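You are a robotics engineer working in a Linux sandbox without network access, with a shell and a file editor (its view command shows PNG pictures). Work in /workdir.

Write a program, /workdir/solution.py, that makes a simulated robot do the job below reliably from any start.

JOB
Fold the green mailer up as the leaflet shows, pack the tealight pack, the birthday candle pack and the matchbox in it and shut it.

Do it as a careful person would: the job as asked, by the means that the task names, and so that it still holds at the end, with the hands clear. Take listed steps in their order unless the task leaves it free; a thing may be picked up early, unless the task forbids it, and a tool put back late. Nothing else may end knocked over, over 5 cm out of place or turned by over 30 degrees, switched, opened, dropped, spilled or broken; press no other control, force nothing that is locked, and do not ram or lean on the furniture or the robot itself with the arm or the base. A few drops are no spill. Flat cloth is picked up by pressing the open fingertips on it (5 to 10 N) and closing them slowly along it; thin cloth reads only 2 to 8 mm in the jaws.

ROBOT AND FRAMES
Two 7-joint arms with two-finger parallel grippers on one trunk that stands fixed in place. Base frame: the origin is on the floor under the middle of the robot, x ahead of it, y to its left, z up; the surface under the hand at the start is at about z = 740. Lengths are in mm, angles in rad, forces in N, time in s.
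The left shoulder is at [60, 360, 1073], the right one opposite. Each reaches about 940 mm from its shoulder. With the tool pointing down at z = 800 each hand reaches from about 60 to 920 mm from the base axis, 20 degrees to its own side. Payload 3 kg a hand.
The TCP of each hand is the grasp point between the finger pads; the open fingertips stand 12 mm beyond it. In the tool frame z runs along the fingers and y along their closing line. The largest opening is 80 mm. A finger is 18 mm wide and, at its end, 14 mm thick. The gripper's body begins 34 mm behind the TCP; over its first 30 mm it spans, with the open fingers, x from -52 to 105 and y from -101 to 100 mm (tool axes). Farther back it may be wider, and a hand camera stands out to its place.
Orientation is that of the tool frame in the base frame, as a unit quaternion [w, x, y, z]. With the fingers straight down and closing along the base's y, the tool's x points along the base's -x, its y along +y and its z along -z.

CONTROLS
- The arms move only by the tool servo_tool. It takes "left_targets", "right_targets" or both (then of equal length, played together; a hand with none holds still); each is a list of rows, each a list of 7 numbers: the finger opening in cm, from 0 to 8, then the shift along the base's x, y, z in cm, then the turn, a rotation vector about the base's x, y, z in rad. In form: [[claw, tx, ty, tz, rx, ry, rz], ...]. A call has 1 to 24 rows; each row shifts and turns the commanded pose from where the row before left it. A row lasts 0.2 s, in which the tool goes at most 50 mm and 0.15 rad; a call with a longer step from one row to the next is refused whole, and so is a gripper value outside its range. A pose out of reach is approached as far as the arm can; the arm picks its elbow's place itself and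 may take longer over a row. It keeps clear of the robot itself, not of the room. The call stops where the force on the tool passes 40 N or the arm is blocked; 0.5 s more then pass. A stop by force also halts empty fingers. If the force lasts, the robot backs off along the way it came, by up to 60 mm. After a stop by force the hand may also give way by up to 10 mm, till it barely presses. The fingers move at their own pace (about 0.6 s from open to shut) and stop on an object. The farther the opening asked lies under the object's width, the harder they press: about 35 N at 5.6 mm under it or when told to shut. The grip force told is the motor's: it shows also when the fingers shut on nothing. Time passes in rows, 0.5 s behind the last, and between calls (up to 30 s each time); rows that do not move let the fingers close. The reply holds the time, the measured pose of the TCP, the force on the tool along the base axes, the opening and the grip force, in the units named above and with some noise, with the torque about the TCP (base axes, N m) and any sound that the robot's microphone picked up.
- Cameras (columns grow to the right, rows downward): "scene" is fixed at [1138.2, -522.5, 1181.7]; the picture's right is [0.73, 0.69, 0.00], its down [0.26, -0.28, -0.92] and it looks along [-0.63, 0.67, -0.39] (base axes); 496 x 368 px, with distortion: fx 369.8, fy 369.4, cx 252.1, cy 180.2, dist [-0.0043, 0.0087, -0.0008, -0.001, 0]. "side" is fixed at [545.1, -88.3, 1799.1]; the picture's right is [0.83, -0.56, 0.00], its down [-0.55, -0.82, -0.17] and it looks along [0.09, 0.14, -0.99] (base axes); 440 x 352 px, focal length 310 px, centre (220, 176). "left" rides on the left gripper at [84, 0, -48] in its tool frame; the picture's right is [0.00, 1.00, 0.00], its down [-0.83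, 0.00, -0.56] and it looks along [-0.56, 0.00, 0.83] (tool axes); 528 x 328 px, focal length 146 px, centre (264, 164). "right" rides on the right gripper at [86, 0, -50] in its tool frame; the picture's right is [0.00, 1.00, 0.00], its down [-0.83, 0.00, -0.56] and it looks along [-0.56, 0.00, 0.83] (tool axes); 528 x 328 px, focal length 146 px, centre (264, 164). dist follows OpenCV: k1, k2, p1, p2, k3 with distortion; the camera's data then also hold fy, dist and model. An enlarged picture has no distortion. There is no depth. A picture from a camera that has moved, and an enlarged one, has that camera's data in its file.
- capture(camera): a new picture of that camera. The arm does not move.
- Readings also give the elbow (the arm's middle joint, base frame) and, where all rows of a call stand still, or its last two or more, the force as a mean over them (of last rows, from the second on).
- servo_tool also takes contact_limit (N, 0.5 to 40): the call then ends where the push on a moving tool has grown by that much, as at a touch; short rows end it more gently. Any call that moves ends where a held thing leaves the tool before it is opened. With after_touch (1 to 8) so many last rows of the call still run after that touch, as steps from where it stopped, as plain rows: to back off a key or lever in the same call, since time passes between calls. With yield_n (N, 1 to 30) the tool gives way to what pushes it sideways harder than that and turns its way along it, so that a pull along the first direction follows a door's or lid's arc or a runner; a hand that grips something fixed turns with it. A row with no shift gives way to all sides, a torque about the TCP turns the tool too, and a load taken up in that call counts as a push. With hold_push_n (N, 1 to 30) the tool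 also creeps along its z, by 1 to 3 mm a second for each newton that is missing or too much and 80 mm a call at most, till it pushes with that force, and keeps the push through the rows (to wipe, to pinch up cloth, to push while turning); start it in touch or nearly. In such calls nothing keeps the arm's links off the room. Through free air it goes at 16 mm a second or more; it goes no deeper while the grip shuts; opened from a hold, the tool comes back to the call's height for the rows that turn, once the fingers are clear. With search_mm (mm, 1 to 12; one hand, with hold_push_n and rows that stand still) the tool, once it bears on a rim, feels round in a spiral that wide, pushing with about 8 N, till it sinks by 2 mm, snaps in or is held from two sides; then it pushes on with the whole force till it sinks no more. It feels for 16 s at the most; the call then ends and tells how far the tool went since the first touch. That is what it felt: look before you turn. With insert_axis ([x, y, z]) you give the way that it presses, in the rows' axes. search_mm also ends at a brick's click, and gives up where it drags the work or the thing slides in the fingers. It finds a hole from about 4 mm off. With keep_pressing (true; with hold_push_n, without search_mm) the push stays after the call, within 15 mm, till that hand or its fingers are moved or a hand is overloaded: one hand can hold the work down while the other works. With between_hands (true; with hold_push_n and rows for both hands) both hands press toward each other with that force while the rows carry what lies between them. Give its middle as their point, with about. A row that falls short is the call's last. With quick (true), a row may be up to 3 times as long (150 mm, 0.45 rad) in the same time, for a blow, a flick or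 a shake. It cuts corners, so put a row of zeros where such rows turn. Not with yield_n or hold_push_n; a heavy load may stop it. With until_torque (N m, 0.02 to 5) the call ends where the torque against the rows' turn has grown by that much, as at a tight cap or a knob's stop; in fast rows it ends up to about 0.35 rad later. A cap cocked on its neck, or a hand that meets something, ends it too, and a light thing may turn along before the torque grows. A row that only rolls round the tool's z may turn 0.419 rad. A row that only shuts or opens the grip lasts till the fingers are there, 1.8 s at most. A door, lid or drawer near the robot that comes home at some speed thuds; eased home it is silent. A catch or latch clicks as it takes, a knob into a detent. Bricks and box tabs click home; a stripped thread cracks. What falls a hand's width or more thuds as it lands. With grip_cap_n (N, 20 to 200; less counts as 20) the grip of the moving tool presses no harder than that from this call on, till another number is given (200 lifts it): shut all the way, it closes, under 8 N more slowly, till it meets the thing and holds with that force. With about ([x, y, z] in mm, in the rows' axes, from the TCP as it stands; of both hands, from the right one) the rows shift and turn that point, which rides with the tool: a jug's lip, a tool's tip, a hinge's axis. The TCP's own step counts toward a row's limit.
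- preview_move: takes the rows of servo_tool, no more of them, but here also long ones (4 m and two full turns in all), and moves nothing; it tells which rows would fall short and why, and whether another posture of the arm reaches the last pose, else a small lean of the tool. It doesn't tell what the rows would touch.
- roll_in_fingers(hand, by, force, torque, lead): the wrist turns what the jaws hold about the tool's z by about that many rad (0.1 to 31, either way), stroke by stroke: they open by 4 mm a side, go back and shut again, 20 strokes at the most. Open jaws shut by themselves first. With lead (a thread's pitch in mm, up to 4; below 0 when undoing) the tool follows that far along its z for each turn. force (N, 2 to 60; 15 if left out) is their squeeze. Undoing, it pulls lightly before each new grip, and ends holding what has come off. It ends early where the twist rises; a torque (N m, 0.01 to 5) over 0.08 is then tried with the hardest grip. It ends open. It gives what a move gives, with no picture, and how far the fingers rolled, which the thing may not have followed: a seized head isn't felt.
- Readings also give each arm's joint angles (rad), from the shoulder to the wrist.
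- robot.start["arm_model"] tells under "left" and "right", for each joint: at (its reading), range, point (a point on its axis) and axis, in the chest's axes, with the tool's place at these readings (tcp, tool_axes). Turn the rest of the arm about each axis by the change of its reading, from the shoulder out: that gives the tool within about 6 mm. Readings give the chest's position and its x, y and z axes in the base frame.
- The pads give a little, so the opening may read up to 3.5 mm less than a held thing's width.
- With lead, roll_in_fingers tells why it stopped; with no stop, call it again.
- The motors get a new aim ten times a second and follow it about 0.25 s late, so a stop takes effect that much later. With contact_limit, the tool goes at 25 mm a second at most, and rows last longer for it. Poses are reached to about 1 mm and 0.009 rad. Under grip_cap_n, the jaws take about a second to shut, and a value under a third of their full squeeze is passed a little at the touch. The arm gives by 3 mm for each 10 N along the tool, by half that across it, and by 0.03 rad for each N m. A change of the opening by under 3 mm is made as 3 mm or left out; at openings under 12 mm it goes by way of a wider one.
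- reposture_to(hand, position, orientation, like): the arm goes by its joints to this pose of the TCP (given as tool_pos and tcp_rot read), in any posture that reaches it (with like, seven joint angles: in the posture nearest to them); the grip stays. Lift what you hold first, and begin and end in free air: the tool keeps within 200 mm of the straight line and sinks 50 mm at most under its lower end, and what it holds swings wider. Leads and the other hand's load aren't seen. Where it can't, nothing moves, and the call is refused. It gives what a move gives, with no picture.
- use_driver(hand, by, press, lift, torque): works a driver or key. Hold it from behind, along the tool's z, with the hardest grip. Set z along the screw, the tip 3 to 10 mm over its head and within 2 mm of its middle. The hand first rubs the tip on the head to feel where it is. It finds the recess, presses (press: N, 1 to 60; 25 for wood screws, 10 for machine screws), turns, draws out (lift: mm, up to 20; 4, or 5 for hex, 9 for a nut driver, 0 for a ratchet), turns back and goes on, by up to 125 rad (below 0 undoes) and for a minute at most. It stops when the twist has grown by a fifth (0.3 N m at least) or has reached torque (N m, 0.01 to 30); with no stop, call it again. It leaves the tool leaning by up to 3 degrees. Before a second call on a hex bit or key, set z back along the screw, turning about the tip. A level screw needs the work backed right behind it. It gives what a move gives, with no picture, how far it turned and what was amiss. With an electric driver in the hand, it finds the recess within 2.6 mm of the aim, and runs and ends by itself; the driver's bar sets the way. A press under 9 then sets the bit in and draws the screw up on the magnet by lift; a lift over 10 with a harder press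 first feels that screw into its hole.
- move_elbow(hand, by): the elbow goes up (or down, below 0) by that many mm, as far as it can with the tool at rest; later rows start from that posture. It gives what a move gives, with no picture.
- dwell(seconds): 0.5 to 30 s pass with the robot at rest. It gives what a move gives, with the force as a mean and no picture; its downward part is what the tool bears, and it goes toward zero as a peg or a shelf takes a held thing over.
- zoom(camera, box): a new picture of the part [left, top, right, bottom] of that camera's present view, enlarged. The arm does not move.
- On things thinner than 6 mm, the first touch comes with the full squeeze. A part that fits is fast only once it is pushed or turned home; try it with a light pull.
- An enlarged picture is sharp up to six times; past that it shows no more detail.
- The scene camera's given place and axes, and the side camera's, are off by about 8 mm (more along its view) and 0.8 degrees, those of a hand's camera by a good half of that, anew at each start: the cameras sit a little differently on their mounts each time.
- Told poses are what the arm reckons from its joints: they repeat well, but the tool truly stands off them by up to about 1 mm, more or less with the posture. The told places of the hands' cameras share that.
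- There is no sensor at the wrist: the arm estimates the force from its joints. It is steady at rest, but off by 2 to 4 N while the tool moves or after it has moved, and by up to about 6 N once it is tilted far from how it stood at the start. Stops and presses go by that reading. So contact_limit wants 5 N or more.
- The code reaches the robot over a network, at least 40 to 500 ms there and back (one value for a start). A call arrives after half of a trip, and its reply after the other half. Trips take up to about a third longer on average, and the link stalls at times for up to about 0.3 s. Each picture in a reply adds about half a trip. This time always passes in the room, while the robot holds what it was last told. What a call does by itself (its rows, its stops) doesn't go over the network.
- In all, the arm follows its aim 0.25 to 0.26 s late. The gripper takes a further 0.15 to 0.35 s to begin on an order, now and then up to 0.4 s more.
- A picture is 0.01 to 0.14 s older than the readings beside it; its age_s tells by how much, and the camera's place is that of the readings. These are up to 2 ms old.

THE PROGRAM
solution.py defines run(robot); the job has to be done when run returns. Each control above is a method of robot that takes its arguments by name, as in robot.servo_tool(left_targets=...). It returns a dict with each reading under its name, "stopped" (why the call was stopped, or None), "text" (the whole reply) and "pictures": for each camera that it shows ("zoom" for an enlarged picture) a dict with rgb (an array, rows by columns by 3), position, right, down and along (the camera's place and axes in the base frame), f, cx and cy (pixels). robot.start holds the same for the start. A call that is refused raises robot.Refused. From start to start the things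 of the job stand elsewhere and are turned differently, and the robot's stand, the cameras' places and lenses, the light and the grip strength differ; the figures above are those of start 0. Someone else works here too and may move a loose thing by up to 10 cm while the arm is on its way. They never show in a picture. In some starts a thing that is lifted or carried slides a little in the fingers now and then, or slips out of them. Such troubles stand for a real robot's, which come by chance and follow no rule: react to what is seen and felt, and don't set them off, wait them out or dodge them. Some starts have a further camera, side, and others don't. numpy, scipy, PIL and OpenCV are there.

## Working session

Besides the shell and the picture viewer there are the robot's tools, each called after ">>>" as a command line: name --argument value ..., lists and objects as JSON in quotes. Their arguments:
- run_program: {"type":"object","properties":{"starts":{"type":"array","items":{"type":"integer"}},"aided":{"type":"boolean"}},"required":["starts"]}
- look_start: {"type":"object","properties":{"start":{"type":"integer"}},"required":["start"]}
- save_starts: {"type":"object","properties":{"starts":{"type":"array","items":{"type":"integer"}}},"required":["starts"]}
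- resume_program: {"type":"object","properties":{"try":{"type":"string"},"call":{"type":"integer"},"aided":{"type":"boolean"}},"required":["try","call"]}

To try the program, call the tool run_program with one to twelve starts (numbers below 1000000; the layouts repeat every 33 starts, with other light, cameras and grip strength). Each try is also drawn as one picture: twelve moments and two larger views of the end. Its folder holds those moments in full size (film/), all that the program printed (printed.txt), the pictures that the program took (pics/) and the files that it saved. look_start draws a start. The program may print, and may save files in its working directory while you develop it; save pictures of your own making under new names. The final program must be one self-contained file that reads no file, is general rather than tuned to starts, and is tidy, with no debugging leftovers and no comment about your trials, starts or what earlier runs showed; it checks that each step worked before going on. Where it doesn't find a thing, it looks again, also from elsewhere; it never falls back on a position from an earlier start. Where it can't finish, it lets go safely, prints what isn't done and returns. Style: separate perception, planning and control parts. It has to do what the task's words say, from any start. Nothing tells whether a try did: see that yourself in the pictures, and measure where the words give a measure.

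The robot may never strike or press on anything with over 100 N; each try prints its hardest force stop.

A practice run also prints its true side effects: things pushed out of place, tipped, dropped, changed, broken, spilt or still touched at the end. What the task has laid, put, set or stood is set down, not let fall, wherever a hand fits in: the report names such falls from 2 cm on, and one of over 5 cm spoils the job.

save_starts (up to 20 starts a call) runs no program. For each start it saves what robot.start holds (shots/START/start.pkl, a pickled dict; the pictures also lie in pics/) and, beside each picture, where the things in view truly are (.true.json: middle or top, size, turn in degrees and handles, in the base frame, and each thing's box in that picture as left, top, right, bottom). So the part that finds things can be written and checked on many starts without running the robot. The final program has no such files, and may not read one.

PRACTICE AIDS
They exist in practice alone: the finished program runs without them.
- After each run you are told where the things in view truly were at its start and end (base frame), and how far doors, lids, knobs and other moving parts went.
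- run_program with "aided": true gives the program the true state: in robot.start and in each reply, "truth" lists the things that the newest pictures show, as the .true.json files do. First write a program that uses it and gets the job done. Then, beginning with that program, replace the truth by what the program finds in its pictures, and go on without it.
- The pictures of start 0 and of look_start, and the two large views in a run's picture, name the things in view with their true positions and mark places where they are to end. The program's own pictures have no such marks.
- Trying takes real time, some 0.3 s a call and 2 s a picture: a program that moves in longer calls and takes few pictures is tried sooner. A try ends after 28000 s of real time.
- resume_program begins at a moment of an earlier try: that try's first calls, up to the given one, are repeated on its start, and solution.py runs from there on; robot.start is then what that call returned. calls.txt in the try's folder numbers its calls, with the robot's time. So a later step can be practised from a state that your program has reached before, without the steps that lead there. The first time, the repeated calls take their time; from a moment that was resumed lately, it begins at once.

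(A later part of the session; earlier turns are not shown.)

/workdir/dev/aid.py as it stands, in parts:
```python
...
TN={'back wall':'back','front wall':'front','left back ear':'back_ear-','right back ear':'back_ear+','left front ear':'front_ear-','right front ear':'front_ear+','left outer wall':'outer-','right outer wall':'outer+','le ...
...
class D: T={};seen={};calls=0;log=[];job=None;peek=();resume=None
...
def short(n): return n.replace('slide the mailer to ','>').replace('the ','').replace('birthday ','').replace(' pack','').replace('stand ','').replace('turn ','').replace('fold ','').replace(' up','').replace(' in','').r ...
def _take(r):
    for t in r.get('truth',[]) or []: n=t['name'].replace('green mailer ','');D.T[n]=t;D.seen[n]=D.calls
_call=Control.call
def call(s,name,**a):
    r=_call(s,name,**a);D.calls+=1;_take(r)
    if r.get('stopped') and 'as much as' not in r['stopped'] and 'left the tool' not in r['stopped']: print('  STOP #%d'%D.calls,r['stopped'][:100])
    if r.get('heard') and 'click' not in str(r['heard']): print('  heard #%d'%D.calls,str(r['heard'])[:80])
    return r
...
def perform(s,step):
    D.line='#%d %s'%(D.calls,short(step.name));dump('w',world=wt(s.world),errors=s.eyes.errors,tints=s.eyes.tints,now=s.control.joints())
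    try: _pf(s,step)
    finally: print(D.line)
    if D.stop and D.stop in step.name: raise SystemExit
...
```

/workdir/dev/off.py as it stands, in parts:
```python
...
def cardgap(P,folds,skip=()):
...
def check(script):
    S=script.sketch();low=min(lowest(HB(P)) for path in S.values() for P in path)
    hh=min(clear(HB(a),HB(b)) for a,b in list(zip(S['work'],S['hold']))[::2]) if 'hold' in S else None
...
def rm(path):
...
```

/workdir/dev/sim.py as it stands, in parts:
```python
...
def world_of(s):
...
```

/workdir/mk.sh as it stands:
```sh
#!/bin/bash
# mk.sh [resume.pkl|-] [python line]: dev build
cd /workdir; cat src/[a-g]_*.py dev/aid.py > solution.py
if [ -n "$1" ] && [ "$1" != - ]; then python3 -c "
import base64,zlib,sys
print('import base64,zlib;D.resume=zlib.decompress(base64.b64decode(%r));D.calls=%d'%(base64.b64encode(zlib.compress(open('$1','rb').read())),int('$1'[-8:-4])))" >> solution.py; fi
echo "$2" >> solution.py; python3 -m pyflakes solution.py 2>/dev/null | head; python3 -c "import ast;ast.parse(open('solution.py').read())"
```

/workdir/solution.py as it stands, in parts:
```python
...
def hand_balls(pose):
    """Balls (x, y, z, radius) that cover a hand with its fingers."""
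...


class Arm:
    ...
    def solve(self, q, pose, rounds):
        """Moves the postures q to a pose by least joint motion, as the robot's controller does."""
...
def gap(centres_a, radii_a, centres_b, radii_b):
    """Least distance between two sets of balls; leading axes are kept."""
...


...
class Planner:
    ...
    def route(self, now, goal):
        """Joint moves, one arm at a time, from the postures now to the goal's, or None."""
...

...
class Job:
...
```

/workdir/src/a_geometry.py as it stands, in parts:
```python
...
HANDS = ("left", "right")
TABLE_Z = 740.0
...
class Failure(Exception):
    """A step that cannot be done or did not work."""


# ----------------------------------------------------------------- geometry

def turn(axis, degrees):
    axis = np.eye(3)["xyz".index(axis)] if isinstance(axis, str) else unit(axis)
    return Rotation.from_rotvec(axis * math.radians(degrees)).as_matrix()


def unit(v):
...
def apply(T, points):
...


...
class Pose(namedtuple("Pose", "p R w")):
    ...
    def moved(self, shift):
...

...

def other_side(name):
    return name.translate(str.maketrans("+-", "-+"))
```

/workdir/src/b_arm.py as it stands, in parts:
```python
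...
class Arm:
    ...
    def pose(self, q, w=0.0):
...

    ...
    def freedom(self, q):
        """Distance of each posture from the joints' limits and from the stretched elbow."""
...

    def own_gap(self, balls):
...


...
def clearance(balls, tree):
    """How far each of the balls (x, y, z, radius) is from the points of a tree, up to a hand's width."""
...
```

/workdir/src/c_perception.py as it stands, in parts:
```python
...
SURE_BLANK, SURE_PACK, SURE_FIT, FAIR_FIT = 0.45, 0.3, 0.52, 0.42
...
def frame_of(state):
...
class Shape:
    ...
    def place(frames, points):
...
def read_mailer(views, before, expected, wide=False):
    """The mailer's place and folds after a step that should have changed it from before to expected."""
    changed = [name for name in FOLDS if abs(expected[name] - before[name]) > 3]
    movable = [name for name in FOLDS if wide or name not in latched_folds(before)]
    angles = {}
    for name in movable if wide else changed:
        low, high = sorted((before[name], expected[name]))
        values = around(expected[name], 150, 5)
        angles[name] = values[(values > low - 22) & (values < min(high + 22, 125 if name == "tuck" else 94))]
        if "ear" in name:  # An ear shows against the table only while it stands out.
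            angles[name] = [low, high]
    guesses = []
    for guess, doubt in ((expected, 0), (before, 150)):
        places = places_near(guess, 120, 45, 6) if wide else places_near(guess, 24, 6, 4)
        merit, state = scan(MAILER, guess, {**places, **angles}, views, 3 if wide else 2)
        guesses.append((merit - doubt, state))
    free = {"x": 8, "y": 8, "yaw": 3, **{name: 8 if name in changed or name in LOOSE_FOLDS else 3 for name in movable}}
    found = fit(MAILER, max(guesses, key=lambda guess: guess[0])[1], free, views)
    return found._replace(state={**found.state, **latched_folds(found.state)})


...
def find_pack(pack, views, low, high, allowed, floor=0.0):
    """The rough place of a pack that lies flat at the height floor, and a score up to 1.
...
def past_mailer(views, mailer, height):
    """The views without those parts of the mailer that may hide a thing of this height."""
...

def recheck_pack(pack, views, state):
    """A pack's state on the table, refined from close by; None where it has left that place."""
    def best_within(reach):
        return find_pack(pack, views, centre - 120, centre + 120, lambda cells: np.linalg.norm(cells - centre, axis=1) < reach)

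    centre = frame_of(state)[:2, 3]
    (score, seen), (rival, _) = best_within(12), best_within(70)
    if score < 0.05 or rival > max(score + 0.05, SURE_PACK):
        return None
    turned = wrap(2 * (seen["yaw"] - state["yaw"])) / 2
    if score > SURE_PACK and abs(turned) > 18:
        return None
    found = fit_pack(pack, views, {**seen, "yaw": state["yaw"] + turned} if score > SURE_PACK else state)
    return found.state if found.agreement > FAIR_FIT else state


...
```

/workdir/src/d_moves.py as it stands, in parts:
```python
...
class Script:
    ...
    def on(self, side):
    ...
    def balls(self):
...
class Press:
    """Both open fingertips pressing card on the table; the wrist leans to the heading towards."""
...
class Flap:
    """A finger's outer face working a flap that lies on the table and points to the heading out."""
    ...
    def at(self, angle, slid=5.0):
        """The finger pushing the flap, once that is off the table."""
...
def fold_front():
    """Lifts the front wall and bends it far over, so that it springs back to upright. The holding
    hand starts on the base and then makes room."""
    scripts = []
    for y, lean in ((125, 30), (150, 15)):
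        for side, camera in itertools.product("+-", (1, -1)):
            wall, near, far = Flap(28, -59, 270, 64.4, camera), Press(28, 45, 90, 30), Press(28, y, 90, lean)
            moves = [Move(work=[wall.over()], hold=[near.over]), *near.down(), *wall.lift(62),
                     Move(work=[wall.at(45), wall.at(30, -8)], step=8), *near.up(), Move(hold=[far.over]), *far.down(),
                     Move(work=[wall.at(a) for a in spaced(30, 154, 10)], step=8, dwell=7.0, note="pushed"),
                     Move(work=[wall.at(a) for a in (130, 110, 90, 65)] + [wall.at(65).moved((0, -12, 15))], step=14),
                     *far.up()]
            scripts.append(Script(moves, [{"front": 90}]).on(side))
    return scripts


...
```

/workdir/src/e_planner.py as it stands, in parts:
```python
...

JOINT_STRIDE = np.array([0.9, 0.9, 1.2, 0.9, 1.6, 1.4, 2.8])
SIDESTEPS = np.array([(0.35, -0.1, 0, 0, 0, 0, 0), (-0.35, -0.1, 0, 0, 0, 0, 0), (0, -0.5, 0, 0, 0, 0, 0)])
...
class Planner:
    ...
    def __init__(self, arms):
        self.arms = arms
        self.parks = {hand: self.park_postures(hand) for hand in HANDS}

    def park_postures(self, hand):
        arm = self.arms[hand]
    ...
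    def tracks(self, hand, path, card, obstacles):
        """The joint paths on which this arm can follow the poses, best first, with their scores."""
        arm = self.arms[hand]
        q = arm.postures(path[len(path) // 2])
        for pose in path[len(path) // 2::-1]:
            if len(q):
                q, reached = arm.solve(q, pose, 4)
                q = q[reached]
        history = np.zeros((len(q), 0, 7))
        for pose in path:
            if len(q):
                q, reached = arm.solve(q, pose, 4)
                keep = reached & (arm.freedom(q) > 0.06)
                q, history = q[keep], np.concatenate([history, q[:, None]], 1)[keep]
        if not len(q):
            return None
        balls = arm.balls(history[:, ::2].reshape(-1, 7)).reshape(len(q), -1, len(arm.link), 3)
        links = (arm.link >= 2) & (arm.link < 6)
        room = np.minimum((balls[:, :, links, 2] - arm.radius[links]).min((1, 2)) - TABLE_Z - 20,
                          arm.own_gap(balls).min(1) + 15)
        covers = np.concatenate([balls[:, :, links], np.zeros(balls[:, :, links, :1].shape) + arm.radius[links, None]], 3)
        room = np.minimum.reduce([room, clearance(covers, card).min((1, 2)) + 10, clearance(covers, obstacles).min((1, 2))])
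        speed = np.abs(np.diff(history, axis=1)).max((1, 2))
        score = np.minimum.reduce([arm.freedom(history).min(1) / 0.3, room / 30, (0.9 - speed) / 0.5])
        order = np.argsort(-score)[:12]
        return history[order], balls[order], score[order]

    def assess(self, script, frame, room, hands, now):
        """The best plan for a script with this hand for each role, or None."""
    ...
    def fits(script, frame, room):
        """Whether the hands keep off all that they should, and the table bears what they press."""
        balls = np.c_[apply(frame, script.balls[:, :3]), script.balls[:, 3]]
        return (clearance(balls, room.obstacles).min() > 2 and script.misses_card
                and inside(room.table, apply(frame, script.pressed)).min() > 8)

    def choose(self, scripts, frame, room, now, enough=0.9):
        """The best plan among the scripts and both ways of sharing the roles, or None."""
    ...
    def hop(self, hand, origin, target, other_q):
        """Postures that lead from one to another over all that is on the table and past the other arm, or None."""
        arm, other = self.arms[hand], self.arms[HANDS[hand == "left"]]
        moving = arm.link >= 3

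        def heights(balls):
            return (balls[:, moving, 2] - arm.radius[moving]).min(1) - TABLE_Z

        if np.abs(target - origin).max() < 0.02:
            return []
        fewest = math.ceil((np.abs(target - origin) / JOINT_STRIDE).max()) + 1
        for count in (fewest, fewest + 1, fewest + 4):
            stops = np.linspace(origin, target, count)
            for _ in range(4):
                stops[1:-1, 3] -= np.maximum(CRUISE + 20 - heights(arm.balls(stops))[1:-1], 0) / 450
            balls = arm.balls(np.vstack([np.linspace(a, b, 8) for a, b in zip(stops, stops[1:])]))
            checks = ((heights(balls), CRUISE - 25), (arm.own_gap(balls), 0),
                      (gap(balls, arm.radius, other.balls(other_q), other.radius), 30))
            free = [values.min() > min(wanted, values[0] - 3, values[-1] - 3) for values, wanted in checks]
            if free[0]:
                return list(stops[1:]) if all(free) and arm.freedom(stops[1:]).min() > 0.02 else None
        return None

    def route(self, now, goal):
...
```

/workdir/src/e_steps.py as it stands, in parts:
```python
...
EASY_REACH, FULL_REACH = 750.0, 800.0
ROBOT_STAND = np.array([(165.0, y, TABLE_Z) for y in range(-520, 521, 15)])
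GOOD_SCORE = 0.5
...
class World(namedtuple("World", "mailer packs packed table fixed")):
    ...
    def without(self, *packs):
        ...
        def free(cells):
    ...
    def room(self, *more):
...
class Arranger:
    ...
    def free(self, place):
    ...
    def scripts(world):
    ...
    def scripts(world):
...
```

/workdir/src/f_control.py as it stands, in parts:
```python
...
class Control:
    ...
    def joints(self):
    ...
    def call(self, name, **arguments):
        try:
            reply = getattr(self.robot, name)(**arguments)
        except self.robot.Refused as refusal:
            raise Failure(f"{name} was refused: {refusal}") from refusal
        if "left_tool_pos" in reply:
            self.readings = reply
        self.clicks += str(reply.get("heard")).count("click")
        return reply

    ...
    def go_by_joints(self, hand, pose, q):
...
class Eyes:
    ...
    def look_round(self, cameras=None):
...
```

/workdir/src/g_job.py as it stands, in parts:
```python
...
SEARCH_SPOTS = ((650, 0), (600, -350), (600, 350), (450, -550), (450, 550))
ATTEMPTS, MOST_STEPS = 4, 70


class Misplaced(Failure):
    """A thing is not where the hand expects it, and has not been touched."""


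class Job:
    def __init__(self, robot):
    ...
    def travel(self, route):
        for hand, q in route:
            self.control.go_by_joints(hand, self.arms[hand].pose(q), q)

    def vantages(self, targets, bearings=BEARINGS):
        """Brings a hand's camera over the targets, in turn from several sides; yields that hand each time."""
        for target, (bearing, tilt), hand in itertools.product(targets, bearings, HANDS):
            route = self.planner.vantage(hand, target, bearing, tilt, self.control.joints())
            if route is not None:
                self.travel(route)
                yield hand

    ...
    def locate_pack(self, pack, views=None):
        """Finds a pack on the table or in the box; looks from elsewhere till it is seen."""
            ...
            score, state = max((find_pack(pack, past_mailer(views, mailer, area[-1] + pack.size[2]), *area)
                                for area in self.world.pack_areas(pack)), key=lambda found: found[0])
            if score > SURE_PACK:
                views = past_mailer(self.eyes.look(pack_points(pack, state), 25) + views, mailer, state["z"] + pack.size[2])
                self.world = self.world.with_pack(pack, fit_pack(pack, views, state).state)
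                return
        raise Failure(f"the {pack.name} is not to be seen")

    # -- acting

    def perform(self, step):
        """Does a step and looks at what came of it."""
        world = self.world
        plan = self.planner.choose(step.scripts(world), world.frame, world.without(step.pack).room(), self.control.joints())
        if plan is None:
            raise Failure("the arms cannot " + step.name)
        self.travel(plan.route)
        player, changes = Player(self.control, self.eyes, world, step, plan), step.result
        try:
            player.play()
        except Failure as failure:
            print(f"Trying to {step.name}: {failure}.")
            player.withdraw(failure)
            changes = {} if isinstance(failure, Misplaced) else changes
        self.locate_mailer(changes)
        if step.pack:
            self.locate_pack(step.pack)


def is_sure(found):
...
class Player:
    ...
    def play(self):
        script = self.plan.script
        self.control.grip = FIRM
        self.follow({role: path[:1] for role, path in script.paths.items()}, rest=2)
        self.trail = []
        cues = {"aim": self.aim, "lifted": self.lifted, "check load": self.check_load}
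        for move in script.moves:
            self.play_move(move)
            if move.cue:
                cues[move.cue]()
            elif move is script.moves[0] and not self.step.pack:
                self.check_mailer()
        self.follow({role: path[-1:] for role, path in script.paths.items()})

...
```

```bash
cd /workdir && python3 - <<'E'
def sub(f,a,b,n=1):
    s=open(f).read();assert a in s,(f,a);open(f,'w').write(s.replace(a,b) if n==0 else s.replace(a,b,n))
sub('src/c_perception.py','angles[name] = [low, high]','angles[name] = [0.0, low, high]')
# refusals
sub('src/a_geometry.py','''    """A step that cannot be done or did not work."""
''','''    """A step that cannot be done or did not work."""


class Refusal(Failure):
    """A call that the robot does not take; nothing has moved."""


class Misplaced(Failure):
    """A thing is not where the hand expects it, and has not been touched."""
''')
sub('src/g_job.py','''class Misplaced(Failure):
    """A thing is not where the hand expects it, and has not been touched."""


''','')
sub('src/f_control.py','raise Failure(f"{name} was refused: {refusal}")','raise Refusal(f"{name} was refused: {refusal}")')
sub('src/e_planner.py','''        self.parks = {hand: self.park_postures(hand) for hand in HANDS}
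''','''        self.parks = {hand: self.park_postures(hand) for hand in HANDS}
        self.refused = {hand: [] for hand in HANDS}
''')
sub('src/e_planner.py','''            if free[0]:
                return list(stops[1:]) if all(free) and arm.freedom(stops[1:]).min() > 0.02 else None
''','''            if free[0]:
                taken = all(np.abs(stops[1:] - q).max(1).min() > 0.15 for q in self.refused[hand])
                return list(stops[1:]) if all(free) and taken and arm.freedom(stops[1:]).min() > 0.02 else None
''')
sub('src/e_planner.py','''        return (clearance(balls, room.obstacles).min() > 2 and script.misses_card
                and inside''','''        return (clearance(balls, room.obstacles).min() > 2 and (balls[:, 0] - balls[:, 3]).min() > TRUNK_FRONT
                and script.misses_card and inside''')
sub('src/e_planner.py','JOINT_STRIDE =','TRUNK_FRONT = 165.0\nJOINT_STRIDE =')
sub('src/e_steps.py','(165.0, y, TABLE_Z)','(TRUNK_FRONT, y, TABLE_Z)')
sub('src/g_job.py','''        for hand, q in route:
            self.control.go_by_joints(hand, self.arms[hand].pose(q), q)
''','''        """Follows a route as far as the robot takes it, and tells whether that was to its end."""
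        for hand, q in route:
            try:
                self.control.go_by_joints(hand, self.arms[hand].pose(q), q)
            except Refusal:
                self.planner.refused[hand].append(q)
                return False
        return True
''')
sub('src/g_job.py','''            if route is not None:
                self.travel(route)
                yield hand''','''            if route is not None and self.travel(route):
                yield hand''')
sub('src/g_job.py','''        plan = self.planner.choose(step.scripts(world), world.frame, world.without(step.pack).room(), self.control.joints())
        if plan is None:
            raise Failure("the arms cannot " + step.name)
        self.travel(plan.route)
        player''','''        for _ in range(ROUTES_TRIED):
            plan = self.planner.choose(step.scripts(world), world.frame, world.without(step.pack).room(), self.control.joints())
            if plan and self.travel(plan.route):
                break
        else:
            print(f"The arms find no way to {step.name} from here.")
            return
        player''')
sub('src/g_job.py','ATTEMPTS, MOST_STEPS = 4, 70','ATTEMPTS, ROUTES_TRIED, MOST_STEPS = 4, 4, 70')
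sub('src/g_job.py','''        if step.pack:
            self.locate_pack(step.pack)
''','''        if step.pack:
            self.locate_pack(step.pack)
        self.watch_packs()
''')
sub('src/g_job.py','''    # -- acting
''','''    def watch_packs(self):
        """Locates anew each pack on the table that shows up somewhere else than it was."""
        views = self.eyes.look_round() if self.world.packs else []
        for pack, state in self.world.packs.items():
            if has_moved(pack, past_mailer(views, self.world.mailer, pack.size[2]), state):
                self.locate_pack(pack)

    # -- acting
''')
sub('src/c_perception.py','''def recheck_pack(pack, views, state):
    """A pack's state on the table, refined from close by; None where it has left that place."""
    def best_within(reach):
        return find_pack(pack, views, centre - 120, centre + 120, lambda cells: np.linalg.norm(cells - centre, axis=1) < reach)

    centre = frame_of(state)[:2, 3]
    (score, seen), (rival, _) = best_within(12), best_within(70)
    if score''','''def find_pack_near(pack, views, state, reach):
    centre = frame_of(state)[:2, 3]
    return find_pack(pack, views, centre - reach - 70, centre + reach + 70,
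                     lambda cells: np.linalg.norm(cells - centre, axis=1) < reach)


def has_moved(pack, views, state):
    return find_pack_near(pack, views, state, 120)[0] > max(find_pack_near(pack, views, state, 8)[0] + 0.05, SURE_PACK)


def recheck_pack(pack, views, state):
    """A pack's state on the table, refined from close by; None where it has left that place."""
    (score, seen), (rival, _) = (find_pack_near(pack, views, state, reach) for reach in (12, 70))
    if score''')
sub('dev/aid.py','''def _take(r):
    for t in r.get('truth',[]) or []: n=t['name'].replace('green mailer ','');D.T[n]=t;D.seen[n]=D.calls
''','''def _take(r):
    for t in r.get('truth',[]) or []:
        n=t['name'].replace('green mailer ','');o=D.T.get(n)
        if o and n not in TN and n!='green mailer' and not(D.step and D.step.pack and D.step.pack.name==n) and np.linalg.norm(np.subtract(t['centre'],o['centre']))>3 and not(D.job and D.job.world and any(p.name==n for p in D.job.world.packed)): print('  MOVED %s #%d-%d'%(n,D.seen[n],D.calls),np.subtract(t['centre'],o['centre']))
        D.T[n]=t;D.seen[n]=D.calls
D.step=None
''')
sub('dev/aid.py',"    D.line='#%d %s'%","    D.step=step;D.line='#%d %s'%")
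sub('dev/aid.py',"    r=_call(s,name,**a);D.calls+=1;_take(r)","""    try: r=_call(s,name,**a)
    except Refusal as e: D.calls+=1;print('  REFUSED #%d'%D.calls,str(e)[:90]);raise
    D.calls+=1;_take(r)""")
E
cat > /tmp/t.py <<'E'
__name__='x';exec(open('/workdir/dev/rmtest.py').read())
for f,k in [('085_start0/rm_0276','back_ear-'),('085_start0/rm_0276','front_ear-'),('085_start0/rm_0163','back_ear+'),('085_start0/rm_0184','front_ear+'),('085_start0/rm_0300','front_ear-')]:
    d=rm('/workdir/runs/'+f+'.pkl');t=d['truth'];b={**d['expected'],**t};e={**b,k:71}
    if k=='back_ear-': e['wing-']=72
    r=read_mailer(d['views'],b,e);m=r.state
    print(f,k,'%.2f'%r.agreement,round(m[k]),t.get(k))
E
OMP_NUM_THREADS=1 python3 /tmp/t.py; cat dev/sim.py
```

```text
085_start0/rm_0276 back_ear- 0.66 0 None
085_start0/rm_0276 front_ear- 0.66 -9 None
085_start0/rm_0163 back_ear+ 0.77 1 0.4
085_start0/rm_0184 front_ear+ 0.81 -9 -8.8
085_start0/rm_0300 front_ear- 0.81 -11 -9.1
exec(open('/workdir/dev/off.py').read())
import sys
WS=pickle.load(open('/workdir/dev/worlds.pkl','rb'))
def world_of(s):
    m,packs,tab,fixed=WS[s];st=start(s)
    return Planner({h:Arm(st,h) for h in HANDS}),World({**dict.fromkeys(list(PANELS)[1:],0.),**m},{p:packs[p.name] for p in PACKS},{},tab,fixed),{h:np.array(st[h+'_joint angles']) for h in HANDS}
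def short(n): return n.replace('slide the mailer to ','>').replace('the ','').replace('birthday ','').replace(' pack','').replace('stand ','').replace('turn ','').replace('fold ','').replace(' up','').replace(' in','').replace(' wall','').replace('_ear','E').replace(' side','')
def simulate(s):
    pl,w,now=world_of(s);out=[];t0=time.time()
    try:
        for i in range(45):
            t=time.time();a=next_step(pl,w,now)
            if a is None: break
            p=pl.choose(a.scripts(w),w.frame,w.without(a.pack).room(),now)
            if p is None: raise Failure('no plan for '+a.name)
            for h,q in p.route: now[h]=q
            now.update({h:q[-1] for h,q in p.postures.items()})
            w=w.changed(a.result);o=short(a.name)
            if 'x' in a.result: o='>%d,%d,%d'%tuple(w.place)
            elif a.slot: w=w.without(a.pack)
            elif a.pack:
                M=p.script.moves;dr=len(M)<9;sp=frame_of(w.packs[a.pack])[:3,3]+w.frame[:3,:3]@(M[-3].work[0].p-M[3].work[0].p);w=w._replace(packs={**w.packs,a.pack:{**w.packs[a.pack],'x':sp[0],'y':sp[1]}});o+=' %s%d,%d'%('drag' if dr else '',*sp[:2])
            out.append(o+('(%.1f)'%p.score if p.score<.5 else '')+('[%ds]'%(time.time()-t) if time.time()-t>15 else ''))
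    except Failure as e: out.append('FAIL '+str(e))
    out=' '.join(out).replace('backE+ frontE+ raise+ roll+','SIDE+').replace('backE- frontE- raise- roll-','SIDE-').replace('wing+ wing- tuck flap shut lid','LID').replace('a wing back','BACK').replace('pack ','')
    print(s,out,'%ds'%(time.time()-t0),flush=True);return pl,w,now
if __name__=='__main__':
    for s in sys.argv[1:]: simulate(int(s))
```

```bash
cd /workdir && ./mk.sh && (OMP_NUM_THREADS=1 nohup python3 dev/sim.py 0 1 2 3 4 5 6 7 8 9 > /tmp/sa.txt 2>&1 &) ; (OMP_NUM_THREADS=1 nohup python3 dev/sim.py 10 11 12 13 14 15 16 17 18 19 > /tmp/sb.txt 2>&1 &); sleep 420; cat /tmp/sa.txt /tmp/sb.txt | cut -c1-220
```

```text
0 front >535,150,-74 BACK >535,150,-62 SIDE+ >560,60,-86 SIDE- tealight >510,120,-74 candle >535,180,-50 matchbox >560,60,-86 LID 28s
1 front >535,90,-74 BACK >560,60,-86 SIDE+ SIDE- tealight >610,120,-74 candle move matchbox drag783,-173 matchbox >585,60,-86 LID 21s
2 front >485,150,-74 BACK >560,90,-86 SIDE+ SIDE- candle tealight >510,180,-74[15s] move matchbox drag801,290 >560,90,-86 matchbox LID 40s
3 front >510,150,-86 BACK backE- frontE-(0.4) raise- roll- >535,60,-86 SIDE+ candle >510,120,-74 move tealight drag748,-65 tealight matchbox LID 27s
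4 front >535,120,-74 BACK >585,120,-74 SIDE- >610,60,-98 SIDE+ >585,30,-86 candle >560,150,-50 tealight matchbox >560,60,-86 LID 22s
5 move matchbox 546,-525 front(0.4) BACK >560,-60,-98 SIDE- SIDE+ candle tealight matchbox LID 21s
6 FAIL found no way to stand the front wall up 0s
7 front >485,240,-86[17s] BACK SIDE- SIDE+ candle tealight matchbox LID 30s
8 front BACK SIDE+ >560,60,-86 SIDE- tealight >560,60,-62 candle >510,120,-74 move matchbox drag762,-115 matchbox LID 20s
9 front >460,300,-86[15s] BACK SIDE+ SIDE- move candle drag760,-123 candle move tealight drag732,26 tealight >435,270,-38 matchbox >535,150,-74 LID 36s
10 move tealight 706,-75 front >510,210,-74 BACK >510,210,-62 SIDE+ >560,90,-86 SIDE- candle tealight matchbox LID 27s
11 front >535,120,-74 BACK >560,60,-86 SIDE+ SIDE- candle >535,180,-74 move tealight drag722,-203 tealight matchbox LID 34s
12 front >460,60,-86 BACK SIDE+ >560,30,-86 SIDE- tealight >560,90,-86 move candle drag711,-148 candle matchbox LID 22s
13 front >460,240,-86 BACK >535,240,-86 SIDE- >485,270,-62 SIDE+ candle tealight matchbox >560,60,-86 LID 40s
14 front >560,60,-86 BACK SIDE- >560,-60,-98 SIDE+ >560,0,-86 candle tealight >560,60,-86 matchbox LID 17s
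15 front BACK(0.4) >560,90,-98 SIDE- >560,150,-74 SIDE+ candle tealight matchbox LID 21s
16 front BACK SIDE+ >560,60,-86 SIDE- tealight >560,120,-74 candle >510,120,-74 matchbox LID 18s
17 front >535,180,-74 BACK >535,210,-86 SIDE+ SIDE- candle >485,210,-62 move tealight drag754,86 >510,210,-38 tealight matchbox >535,150,-74 LID 26s
18 front >410,240,-86[19s] BACK >510,270,-86 SIDE- >485,300,-62 SIDE+ candle tealight matchbox >560,60,-86 LID 43s
19 front BACK >535,120,-110 SIDE- >460,300,-98 SIDE+ candle tealight matchbox LID 32s
```

```bash
cd /workdir && cat runs/085_start6/printed.txt | cut -c1-500; cat runs/086_start6/printed.txt | cut -c1-300; cat > /tmp/t.py <<'E'
__name__='x';exec(open('/workdir/dev/sim.py').read())
pl,w,now=world_of(6);print(w.place)
for sc in fold_front():
    b=np.c_[apply(w.frame,sc.balls[:,:3]),sc.balls[:,3]];i=np.argmin(b[:,0]-b[:,3])
    ps=[pl.assess(sc,w.frame,w.room(),dict(zip(("work","hold"),o)),now) for o in (HANDS,HANDS[::-1])]
    print(b[i],clearance(b,w.room().obstacles).min().round(),[p and round(p.score,2) for p in ps])
E
OMP_NUM_THREADS=1 python3 /tmp/t.py
```

```text
survey p1,2,0 p0,2,-0 p-1,3,0 e0.5,1.3,-0.1 ['scene', 'right', 'left', 'side']
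#57 front
Stopped: reposture_to was refused: it found no way there; nothing moved. Still to do: stand the front wall up, stand the back wall up, turn the back_ear+ in, turn the front_ear+ in, raise the side+, roll the side+ in, turn the back_ear- in, turn the front_ear- in, raise the side-, roll the side- in, pack the birthday candle pack, pack the tealight pack, pack the matchbox, fold the wing+, fold the wing-, fold the tuck flap, shut the lid.
[-2.9 -1.7 -2.9  0.1 -2.9 -0.6 -3.6] [2.9 1.7 2.9 3.  2.9 3.1 2.1]
left [ 1.1  0.2  0.2  1.8 -0.   1.1 -3.1] reposture_to was refused: it found no way there; nothing moved
right [-0.9 -0.4  0.   2.   0.   1.5 -0.8] ok 0.04
left [ 1.1  0.2  0.2  1.8 -0.   1.1 -3.1] reposture_to was refused: it found no way there; nothing moved
left [ 0.5 -0.   0.2  1.9 -0.   1.3 -2.3] ok 0.09
left [ 0.7  0.   0.2  1.9 -0.   1.2 -2.6] ok 0.17
left [ 0.9  0.1  0.2  1.9 -0.   1.2 -2.8] ok 0.01
left [ 0.9  0.2  0.2  1.8 -0.   1.2 -2.9] ok 0.05
left [ 1.   0.2  0.2  1.8 -0.   1.1 -3. ] ok 0.1
left [ 1.1  0.2  0.2  1.8 -0.   1.1 -3.1] reposture_to was refused: it found no way there; nothing moved
[ 420. -220.  -75.]
[ 177.3 -314.  1135.1   31. ] 30.0 [0.11, None]
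[ 177.3 -314.  1135.1   31. ] 30.0 [0.06, None]
[ 162.8 -259.9 1135.1   31. ] 16.0 [0.85, None]
[ 162.8 -259.9 1135.1   31. ] 16.0 [0.9, None]
[ 177.3 -314.  1135.1   31. ] 30.0 [0.2, None]
[ 177.3 -314.  1135.1   31. ] 30.0 [0.23, None]
[ 162.8 -259.9 1135.1   31. ] 16.0 [0.45, None]
[ 162.8 -259.9 1135.1   31. ] 16.0 [0.5, None]
```

View /workdir/shots/6/pics/000_scene.png

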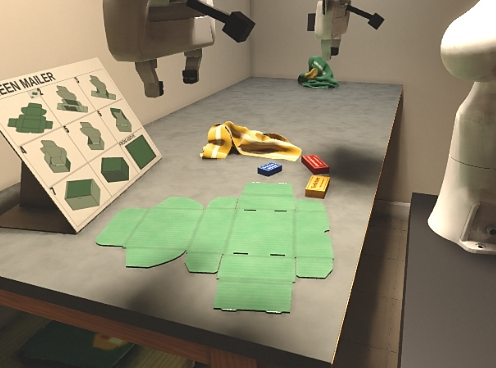

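```bash
cd /workdir && cat src/[a-g]_*.py > solution.py && cat >> solution.py <<'E'
def run(robot):
    job=Job(robot);c=job.control;pl=job.planner;A=job.arms
    job.travel(pl.route(c.joints(),{h:pl.parks[h][0] for h in HANDS}))
    def g(pose):
        b=hand_balls(pose);q=c.joints()['right'];return round(float(gap(b[:,:3],b[:,3],A['right'].balls(q)[0],A['right'].radius))),round((b[:,0]-b[:,3]).min())
    q=np.array([1.08,.25,.22,1.79,-.04,1.11,-3.14]);P=A['left'].pose(q,80.);S=P.moved((90,0,0))
    q0=A['left'].solve(q[None],S,20)[0][0];job.travel(pl.route(c.joints(),{'left':q0,'right':pl.parks['right'][0]}))
    for name,pre in (('high',(0,0,0)),('low',(0,0,-25)),('mid',(0,24,0))):
        rows=[[8,*pre,0,0,0]]+[[8,-1,0,0,0,0,0]]*20
        r=robot.preview_move(left_targets=rows);print(name,r['text'][:330].replace('\n',' '))
        print([g(S.moved(np.array(pre)*10.+(-10*k,0,0))) for k in (4,6,8,10,12,14,16)])
    for name,pre in (('high',(0,0,0)),('mid',(0,240,0)),('low',(0,0,-200))):
        for k in range(4,22,2):
            T=S.moved(np.array(pre)+(-10.*k,0,0));qq=A['left'].solve(c.joints()['left'][None],T,30)[0][0]
            try: c.go_by_joints('left',T,qq)
            except Failure as e: print(name,'refused',T.p.round(),g(T));break
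        else: print(name,'all ok',g(T))
        c.go_by_joints('left',S,q0)
E
```

```text
(no output)
```

>>> run_program --starts '[6]' --aided true

```text
start 6: the program ran to its end; ended at 40 s after 31 calls; force stops 0; side effects: none; picture: runs/087_start6/film.png
truly, at the start (base frame, mm): green mailer middle [420.0, -220.0, 741.0], turned -75.0 degrees; tealight pack middle [364.0, -437.0, 749.0], turned -87.0 degrees; green mailer inside top [424.0, -219.0, 743.0], turned -75.0 degrees; birthday candle pack middle [401.0, -577.0, 748.0], turned -57.0 degrees; matchbox middle [500.0, -509.0, 748.0], turned -112.0 degrees; green mailer left back ear middle [478.0, -89.0, 741.0], turned to 0.0 degrees (shut 90.0, open 0.0); green mailer left lid wing middle [569.0, -75.0, 741.0], turned to 0.0 degrees (shut 90.0, open 0.0); green mailer left wall top middle [379.0, -68.0, 741.0], turned to 0.0 degrees (shut 90.0, open 0.0); green mailer left outer wall middle [389.0, -103.0, 741.0], turned to -0.0 degrees (shut 90.0, open 0.0); green mailer left inner wall middle [370.0, -34.0, 741.0], turned to 0.0 degrees (shut 90.0, open 0.0); green mailer back wall middle [508.0, -196.0, 741.0], turned to -0.0 degrees (shut 90.0, open 0.0); green mailer right inner wall middle [470.0, -405.0, 741.0], turned to 0.0 degrees (shut 90.0, open 0.0); green mailer lid middle [595.0, -173.0, 741.0], turned to -0.0 degrees (shut 90.0, open 0.0); green mailer right wall top middle [461.0, -371.0, 741.0], turned to 0.0 degrees (shut 90.0, open 0.0); green mailer right front ear middle [362.0, -351.0, 741.0], turned to -0.0 degrees (shut 90.0, open 0.0); green mailer left front ear middle [304.0, -136.0, 741.0], turned to -0.0 degrees (shut 90.0, open 0.0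)
truly, at the end (base frame, mm): green mailer middle [420.0, -220.0, 741.0], turned -75.0 degrees; tealight pack middle [364.0, -437.0, 749.0], turned -87.0 degrees; green mailer inside top [424.0, -219.0, 743.0], turned -75.0 degrees; birthday candle pack middle [401.0, -577.0, 748.0], turned -57.0 degrees; matchbox middle [500.0, -509.0, 748.0], turned -112.0 degrees; green mailer front wall middle [332.0, -244.0, 741.0], turned to 0.0 degrees (shut 90.0, open 0.0); green mailer left front ear middle [304.0, -136.0, 741.0], turned to -0.0 degrees (shut 90.0, open 0.0); green mailer right front ear middle [362.0, -351.0, 741.0], turned to -0.0 degrees (shut 90.0, open 0.0); green mailer left outer wall middle [389.0, -103.0, 741.0], turned to -0.0 degrees (shut 90.0, open 0.0); green mailer right outer wall middle [451.0, -337.0, 741.0], turned to -0.0 degrees (shut 90.0, open 0.0); green mailer left wall top middle [379.0, -68.0, 741.0], turned to 0.0 degrees (shut 90.0, open 0.0); green mailer back wall middle [508.0, -196.0, 741.0], turned to -0.0 degrees (shut 90.0, open 0.0); green mailer right wall top middle [461.0, -371.0, 741.0], turned to 0.0 degrees (shut 90.0, open 0.0); green mailer left inner wall middle [370.0, -34.0, 741.0], turned to 0.0 degrees (shut 90.0, open 0.0); green mailer left back ear middle [478.0, -89.0, 741.0], turned to 0.0 degrees (shut 90.0, open 0.0); green mailer right back ear middle [536.0, -304.0, 741.0], turned to 0.0 degrees (shut 90.0, open 0.0)
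truly, parts that move: green mailer left back ear turns from 90 (shut) to 0 (open) degrees: 0 at the start, 0 to 0 on the way, 0 at the end; green mailer left lid wing turns from 90 (shut) to 0 (open) degrees: 0 at the start, 0 to 0 on the way, 0 at the end; green mailer left wall top turns from 90 (shut) to 0 (open) degrees: 0 at the start, 0 to 0 on the way, 0 at the end; green mailer left outer wall turns from 90 (shut) to 0 (open) degrees: -0 at the start, -0 to -0 on the way, -0 at the end; green mailer left inner wall turns from 90 (shut) to 0 (open) degrees: 0 at the start, 0 to 0 on the way, 0 at the end; green mailer back wall turns from 90 (shut) to 0 (open) degrees: -0 at the start, -0 to -0 on the way, -0 at the end; green mailer right inner wall turns from 90 (shut) to 0 (open) degrees: 0 at the start, 0 to 0 on the way, 0 at the end; green mailer lid turns from 90 (shut) to 0 (open) degrees: -0 at the start, -0 to -0 on the way, -0 at the end
high left hand would fall short: row 10, 11, 12, 13, 14, 15, 16, 17, 18, 19, 20, 21 (row 10: the arm would meet the other arm; short by 9.0 mm and 0.0 rad; no clear posture reaches the last pose from here)
[(76, 183), (60, 163), (45, 143), (31, 123), (19, 103), (9, 83), (2, 63)]
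low left hand would fall short: row 14, 15, 16, 17, 18, 19, 20, 21 (row 14: the arm would meet the robot's body; short by 8.0 mm and 0.0 rad; no clear posture reaches the last pose from here)
[(74, 183), (58, 163), (43, 143), (29, 123), (16, 103), (6, 83), (-1, 63)]
mid every row is in reach
[(264, 183), (251, 163), (239, 143), (227, 123), (216, 103), (206, 83), (196, 63)]
high refused [ 226. -239. 1054.] (31, 123)
mid all ok (181, 23)
low refused [ 166. -239.  854.] (-8, 63)
```

```bash
cd /workdir && python3 - <<'E'
def sub(f,a,b,n=1):
    s=open(f).read();assert a in s,(f,a);open(f,'w').write(s.replace(a,b) if n==0 else s.replace(a,b,n))
sub('src/e_planner.py','''        return (clearance(balls, room.obstacles).min() > 2 and (balls[:, 0] - balls[:, 3]).min() > TRUNK_FRONT
                and script.misses_card and inside''','''        return (clearance(balls, room.obstacles).min() > 2 and script.misses_card
                and inside''')
sub('src/e_planner.py','TRUNK_FRONT = 165.0\n','')
sub('src/e_steps.py','(TRUNK_FRONT, y, TABLE_Z)','(165.0, y, TABLE_Z)')
sub('src/e_planner.py','''        """The joint paths on which this arm can follow the poses, best first, with their scores."""
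        arm = self.arms[hand]
''','''        """The joint paths on which this arm can follow the poses, best first, with their scores."""
        arm, other = self.arms[hand], self.arms[other_hand(hand)]
''')
sub('src/e_planner.py','''        room = np.minimum((balls[:, :, links, 2] - arm.radius[links]).min((1, 2)) - TABLE_Z - 20,
                          arm.own_gap(balls).min(1) + 15)
        covers = np.concatenate([balls[:, :, links], np.zeros(balls[:, :, links, :1].shape) + arm.radius[links, None]], 3)
        room = np.minimum.reduce([room, clearance(covers, card).min((1, 2)) + 10, clearance(covers, obstacles).min((1, 2))])
''','''        covers = np.concatenate([balls[:, :, links], np.zeros(balls[:, :, links, :1].shape) + arm.radius[links, None]], 3)
        room = np.minimum.reduce([
            (covers[..., 2] - covers[..., 3]).min((1, 2)) - TABLE_Z - 20,
            arm.own_gap(balls).min(1) + 15,
            gap(balls, arm.radius, other.centre[other.link == 0], other.radius[other.link == 0]).min(1) - 38,
            clearance(covers, card).min((1, 2)) + 10,
            clearance(covers, obstacles).min((1, 2))])
''')
sub('src/e_planner.py','self.arms[HANDS[hand == "left"]]','self.arms[other_hand(hand)]',0)
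sub('src/a_geometry.py','''def other_side(name):''','''def other_hand(hand):
    return HANDS[1 - HANDS.index(hand)]


def other_side(name):''')
sub('src/d_moves.py','''    for y, lean in ((125, 30), (150, 15)):
        for side, camera in itertools.product("+-", (1, -1)):
            wall, near, far = Flap(28, -59, 270, 64.4, camera), Press(28, 45, 90, 30), Press(28, y, 90, lean)''','''    for x, (y, lean) in itertools.product((28, 55), ((125, 30), (150, 15))):
        for side, camera in itertools.product("+-", (1, -1)):
            wall, near, far = Flap(x, -59, 270, 64.4, camera), Press(x, 45, 90, 30), Press(28, y, 90, lean)''')
sub('src/d_moves.py','scripts.append(Script(moves, [{"front": 90}]).on(side))','scripts.append(Script(moves, [{"front": 90}], 0.1 * (x > 28)).on(side))')
E
OMP_NUM_THREADS=1 python3 /tmp/t.py; sed -n '/^def check/,/^def /p' dev/off.py | head -12
```

```text
[ 420. -220.  -75.]
[ 177.3 -314.  1135.1   31. ] 30.0 [-1.05, None]
[ 177.3 -314.  1135.1   31. ] 30.0 [-1.08, None]
[ 162.8 -259.9 1135.1   31. ] 16.0 [-0.46, None]
[ 162.8 -259.9 1135.1   31. ] 16.0 [-0.41, None]
[ 177.3 -314.  1135.1   31. ] 30.0 [-1.03, None]
[ 177.3 -314.  1135.1   31. ] 30.0 [-1.06, None]
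[ 162.8 -259.9 1135.1   31. ] 16.0 [-0.45, None]
[ 162.8 -259.9 1135.1   31. ] 16.0 [-0.4, None]
[ 184.3 -340.1 1135.1   31. ] 37.0 [-1.17, None]
[ 184.3 -340.1 1135.1   31. ] 37.0 [-1.21, None]
[ 155.8 -233.8 1135.1   31. ] 11.0 [-0.04, None]
[ 155.8 -233.8 1135.1   31. ] 11.0 [0.01, None]
[ 184.3 -340.1 1135.1   31. ] 37.0 [-1.13, None]
[ 184.3 -340.1 1135.1   31. ] 37.0 [-1.17, None]
[ 155.8 -233.8 1135.1   31. ] 11.0 [-0.03, None]
[ 155.8 -233.8 1135.1   31. ] 11.0 [0.02, None]
def check(script):
    S=script.sketch();low=min(lowest(HB(P)) for path in S.values() for P in path)
    hh=min(clear(HB(a),HB(b)) for a,b in list(zip(S['work'],S['hold']))[::2]) if 'hold' in S else None
    print('lowest',low,'hands',hh)
def survey(make,starts=range(20)):
```

```bash
cd /workdir && python3 - <<'E'
def sub(f,a,b,n=1):
    s=open(f).read();assert a in s,(f,a);open(f,'w').write(s.replace(a,b) if n==0 else s.replace(a,b,n))
sub('src/d_moves.py','for x, (y, lean) in itertools.product((28, 55), ((125, 30), (150, 15))):','for (x, w), (y, lean) in itertools.product(((28, 80), (45, 20)), ((125, 30), (150, 15))):')
sub('src/d_moves.py','Flap(x, -59, 270, 64.4, camera), Press(x, 45, 90, 30), Press(28, y, 90, lean)','Flap(x, -59, 270, 64.4, camera, w), Press(x, 45, 90, 30), Press(28, y, 90, lean)')
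sub('src/d_moves.py','0.1 * (x > 28)','0.15 * (w < 80)')
sub('dev/off.py','script.sketch()','script.paths')
E
cat >> /tmp/t.py <<'E'
for sc in fold_front()[::2]: check(sc)
sc=fold_front()[8]
for a in (62,90,120,154): print(a,cardgap(Flap(45,-59,270,64.4,1,20).at(a),{'front':a},('f+','f-')))
E
OMP_NUM_THREADS=1 python3 /tmp/t.py | tail -20
```

```text
[ 210.7 -322.7 1134.6   31. ] 56.0 [-0.21, None]
[ 210.7 -322.7 1134.6   31. ] 38.0 [-0.24, None]
[ 187.4 -235.7 1134.6   31. ] 46.0 [0.55, None]
[ 187.4 -235.7 1134.6   31. ] 46.0 [0.6, None]
[ 210.7 -322.7 1134.6   31. ] 56.0 [-0.84, None]
[ 210.7 -322.7 1134.6   31. ] 38.0 [-0.88, None]
[ 187.4 -235.7 1134.6   31. ] 46.0 [-0.38, None]
[ 187.4 -235.7 1134.6   31. ] 46.0 [-0.33, None]
lowest (12.6, 'fin+') hands (14.6, 'palm3', 'cam')
lowest (12.6, 'fin+') hands (14.6, 'palm3', 'cam')
lowest (12.6, 'fin+') hands (13.4, 'palm2', 'cam')
lowest (12.6, 'fin+') hands (13.4, 'palm2', 'cam')
lowest (12.6, 'fin+') hands (-11.1, 'palm3', 'cam')
lowest (12.6, 'fin+') hands (-11.1, 'palm3', 'cam')
lowest (12.6, 'fin+') hands (-9.4, 'palm', 'cam')
lowest (12.6, 'fin+') hands (-9.4, 'palm', 'cam')
62 [(-5.0, 'front', 'tip+'), (29.5, 'front_ear+', 'tip+'), (50.1, 'base', 'tip+')]
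90 [(-5.0, 'front', 'tip+'), (29.5, 'front_ear+', 'tip+'), (51.9, 'base', 'tip+')]
120 [(-3.4, 'front', 'tip+'), (29.5, 'front_ear+', 'tip+'), (45.5, 'base', 'tip+')]
154 [(-1.7, 'front', 'tip+'), (23.3, 'base', 'tip-'), (29.5, 'front_ear+', 'tip+')]
```

```bash
cd /workdir && python3 - <<'E'
def sub(f,a,b,n=1):
    s=open(f).read();assert a in s,(f,a);open(f,'w').write(s.replace(a,b) if n==0 else s.replace(a,b,n))
sub('src/d_moves.py','for (x, w), (y, lean) in itertools.product(((28, 80), (45, 20)), ((125, 30), (150, 15))):','for x, w, steep, y, lean in ((28, 80, 30, 125, 30), (28, 80, 30, 150, 15), (45, 36, 40, 150, 25)):')
sub('src/d_moves.py','Press(x, 45, 90, 30), Press(28, y, 90, lean)','Press(x, 45, 90, steep), Press(28, y, 90, lean)')
E
OMP_NUM_THREADS=1 python3 /tmp/t.py | tail -14 | head -10
```

```text
[ 202.9 -324.7 1134.8   31. ] 52.0 [-0.44, None]
[ 202.9 -324.7 1134.8   31. ] 41.0 [-0.47, None]
[ 179.6 -237.8 1134.8   31. ] 44.0 [0.35, None]
[ 179.6 -237.8 1134.8   31. ] 44.0 [0.4, None]
lowest (12.6, 'fin+') hands (14.6, 'palm3', 'cam')
lowest (12.6, 'fin+') hands (14.6, 'palm3', 'cam')
lowest (12.6, 'fin+') hands (13.4, 'palm2', 'cam')
lowest (12.6, 'fin+') hands (13.4, 'palm2', 'cam')
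lowest (5.9, 'blk') hands (11.4, 'palm2', 'cam')
lowest (5.9, 'blk') hands (11.4, 'palm2', 'cam')
```

```bash
cd /workdir && sed -i 's/(45, 36, 40, 150, 25)/(45, 36, 38, 150, 25)/' src/d_moves.py && ./mk.sh
```

```text
(no output)
```

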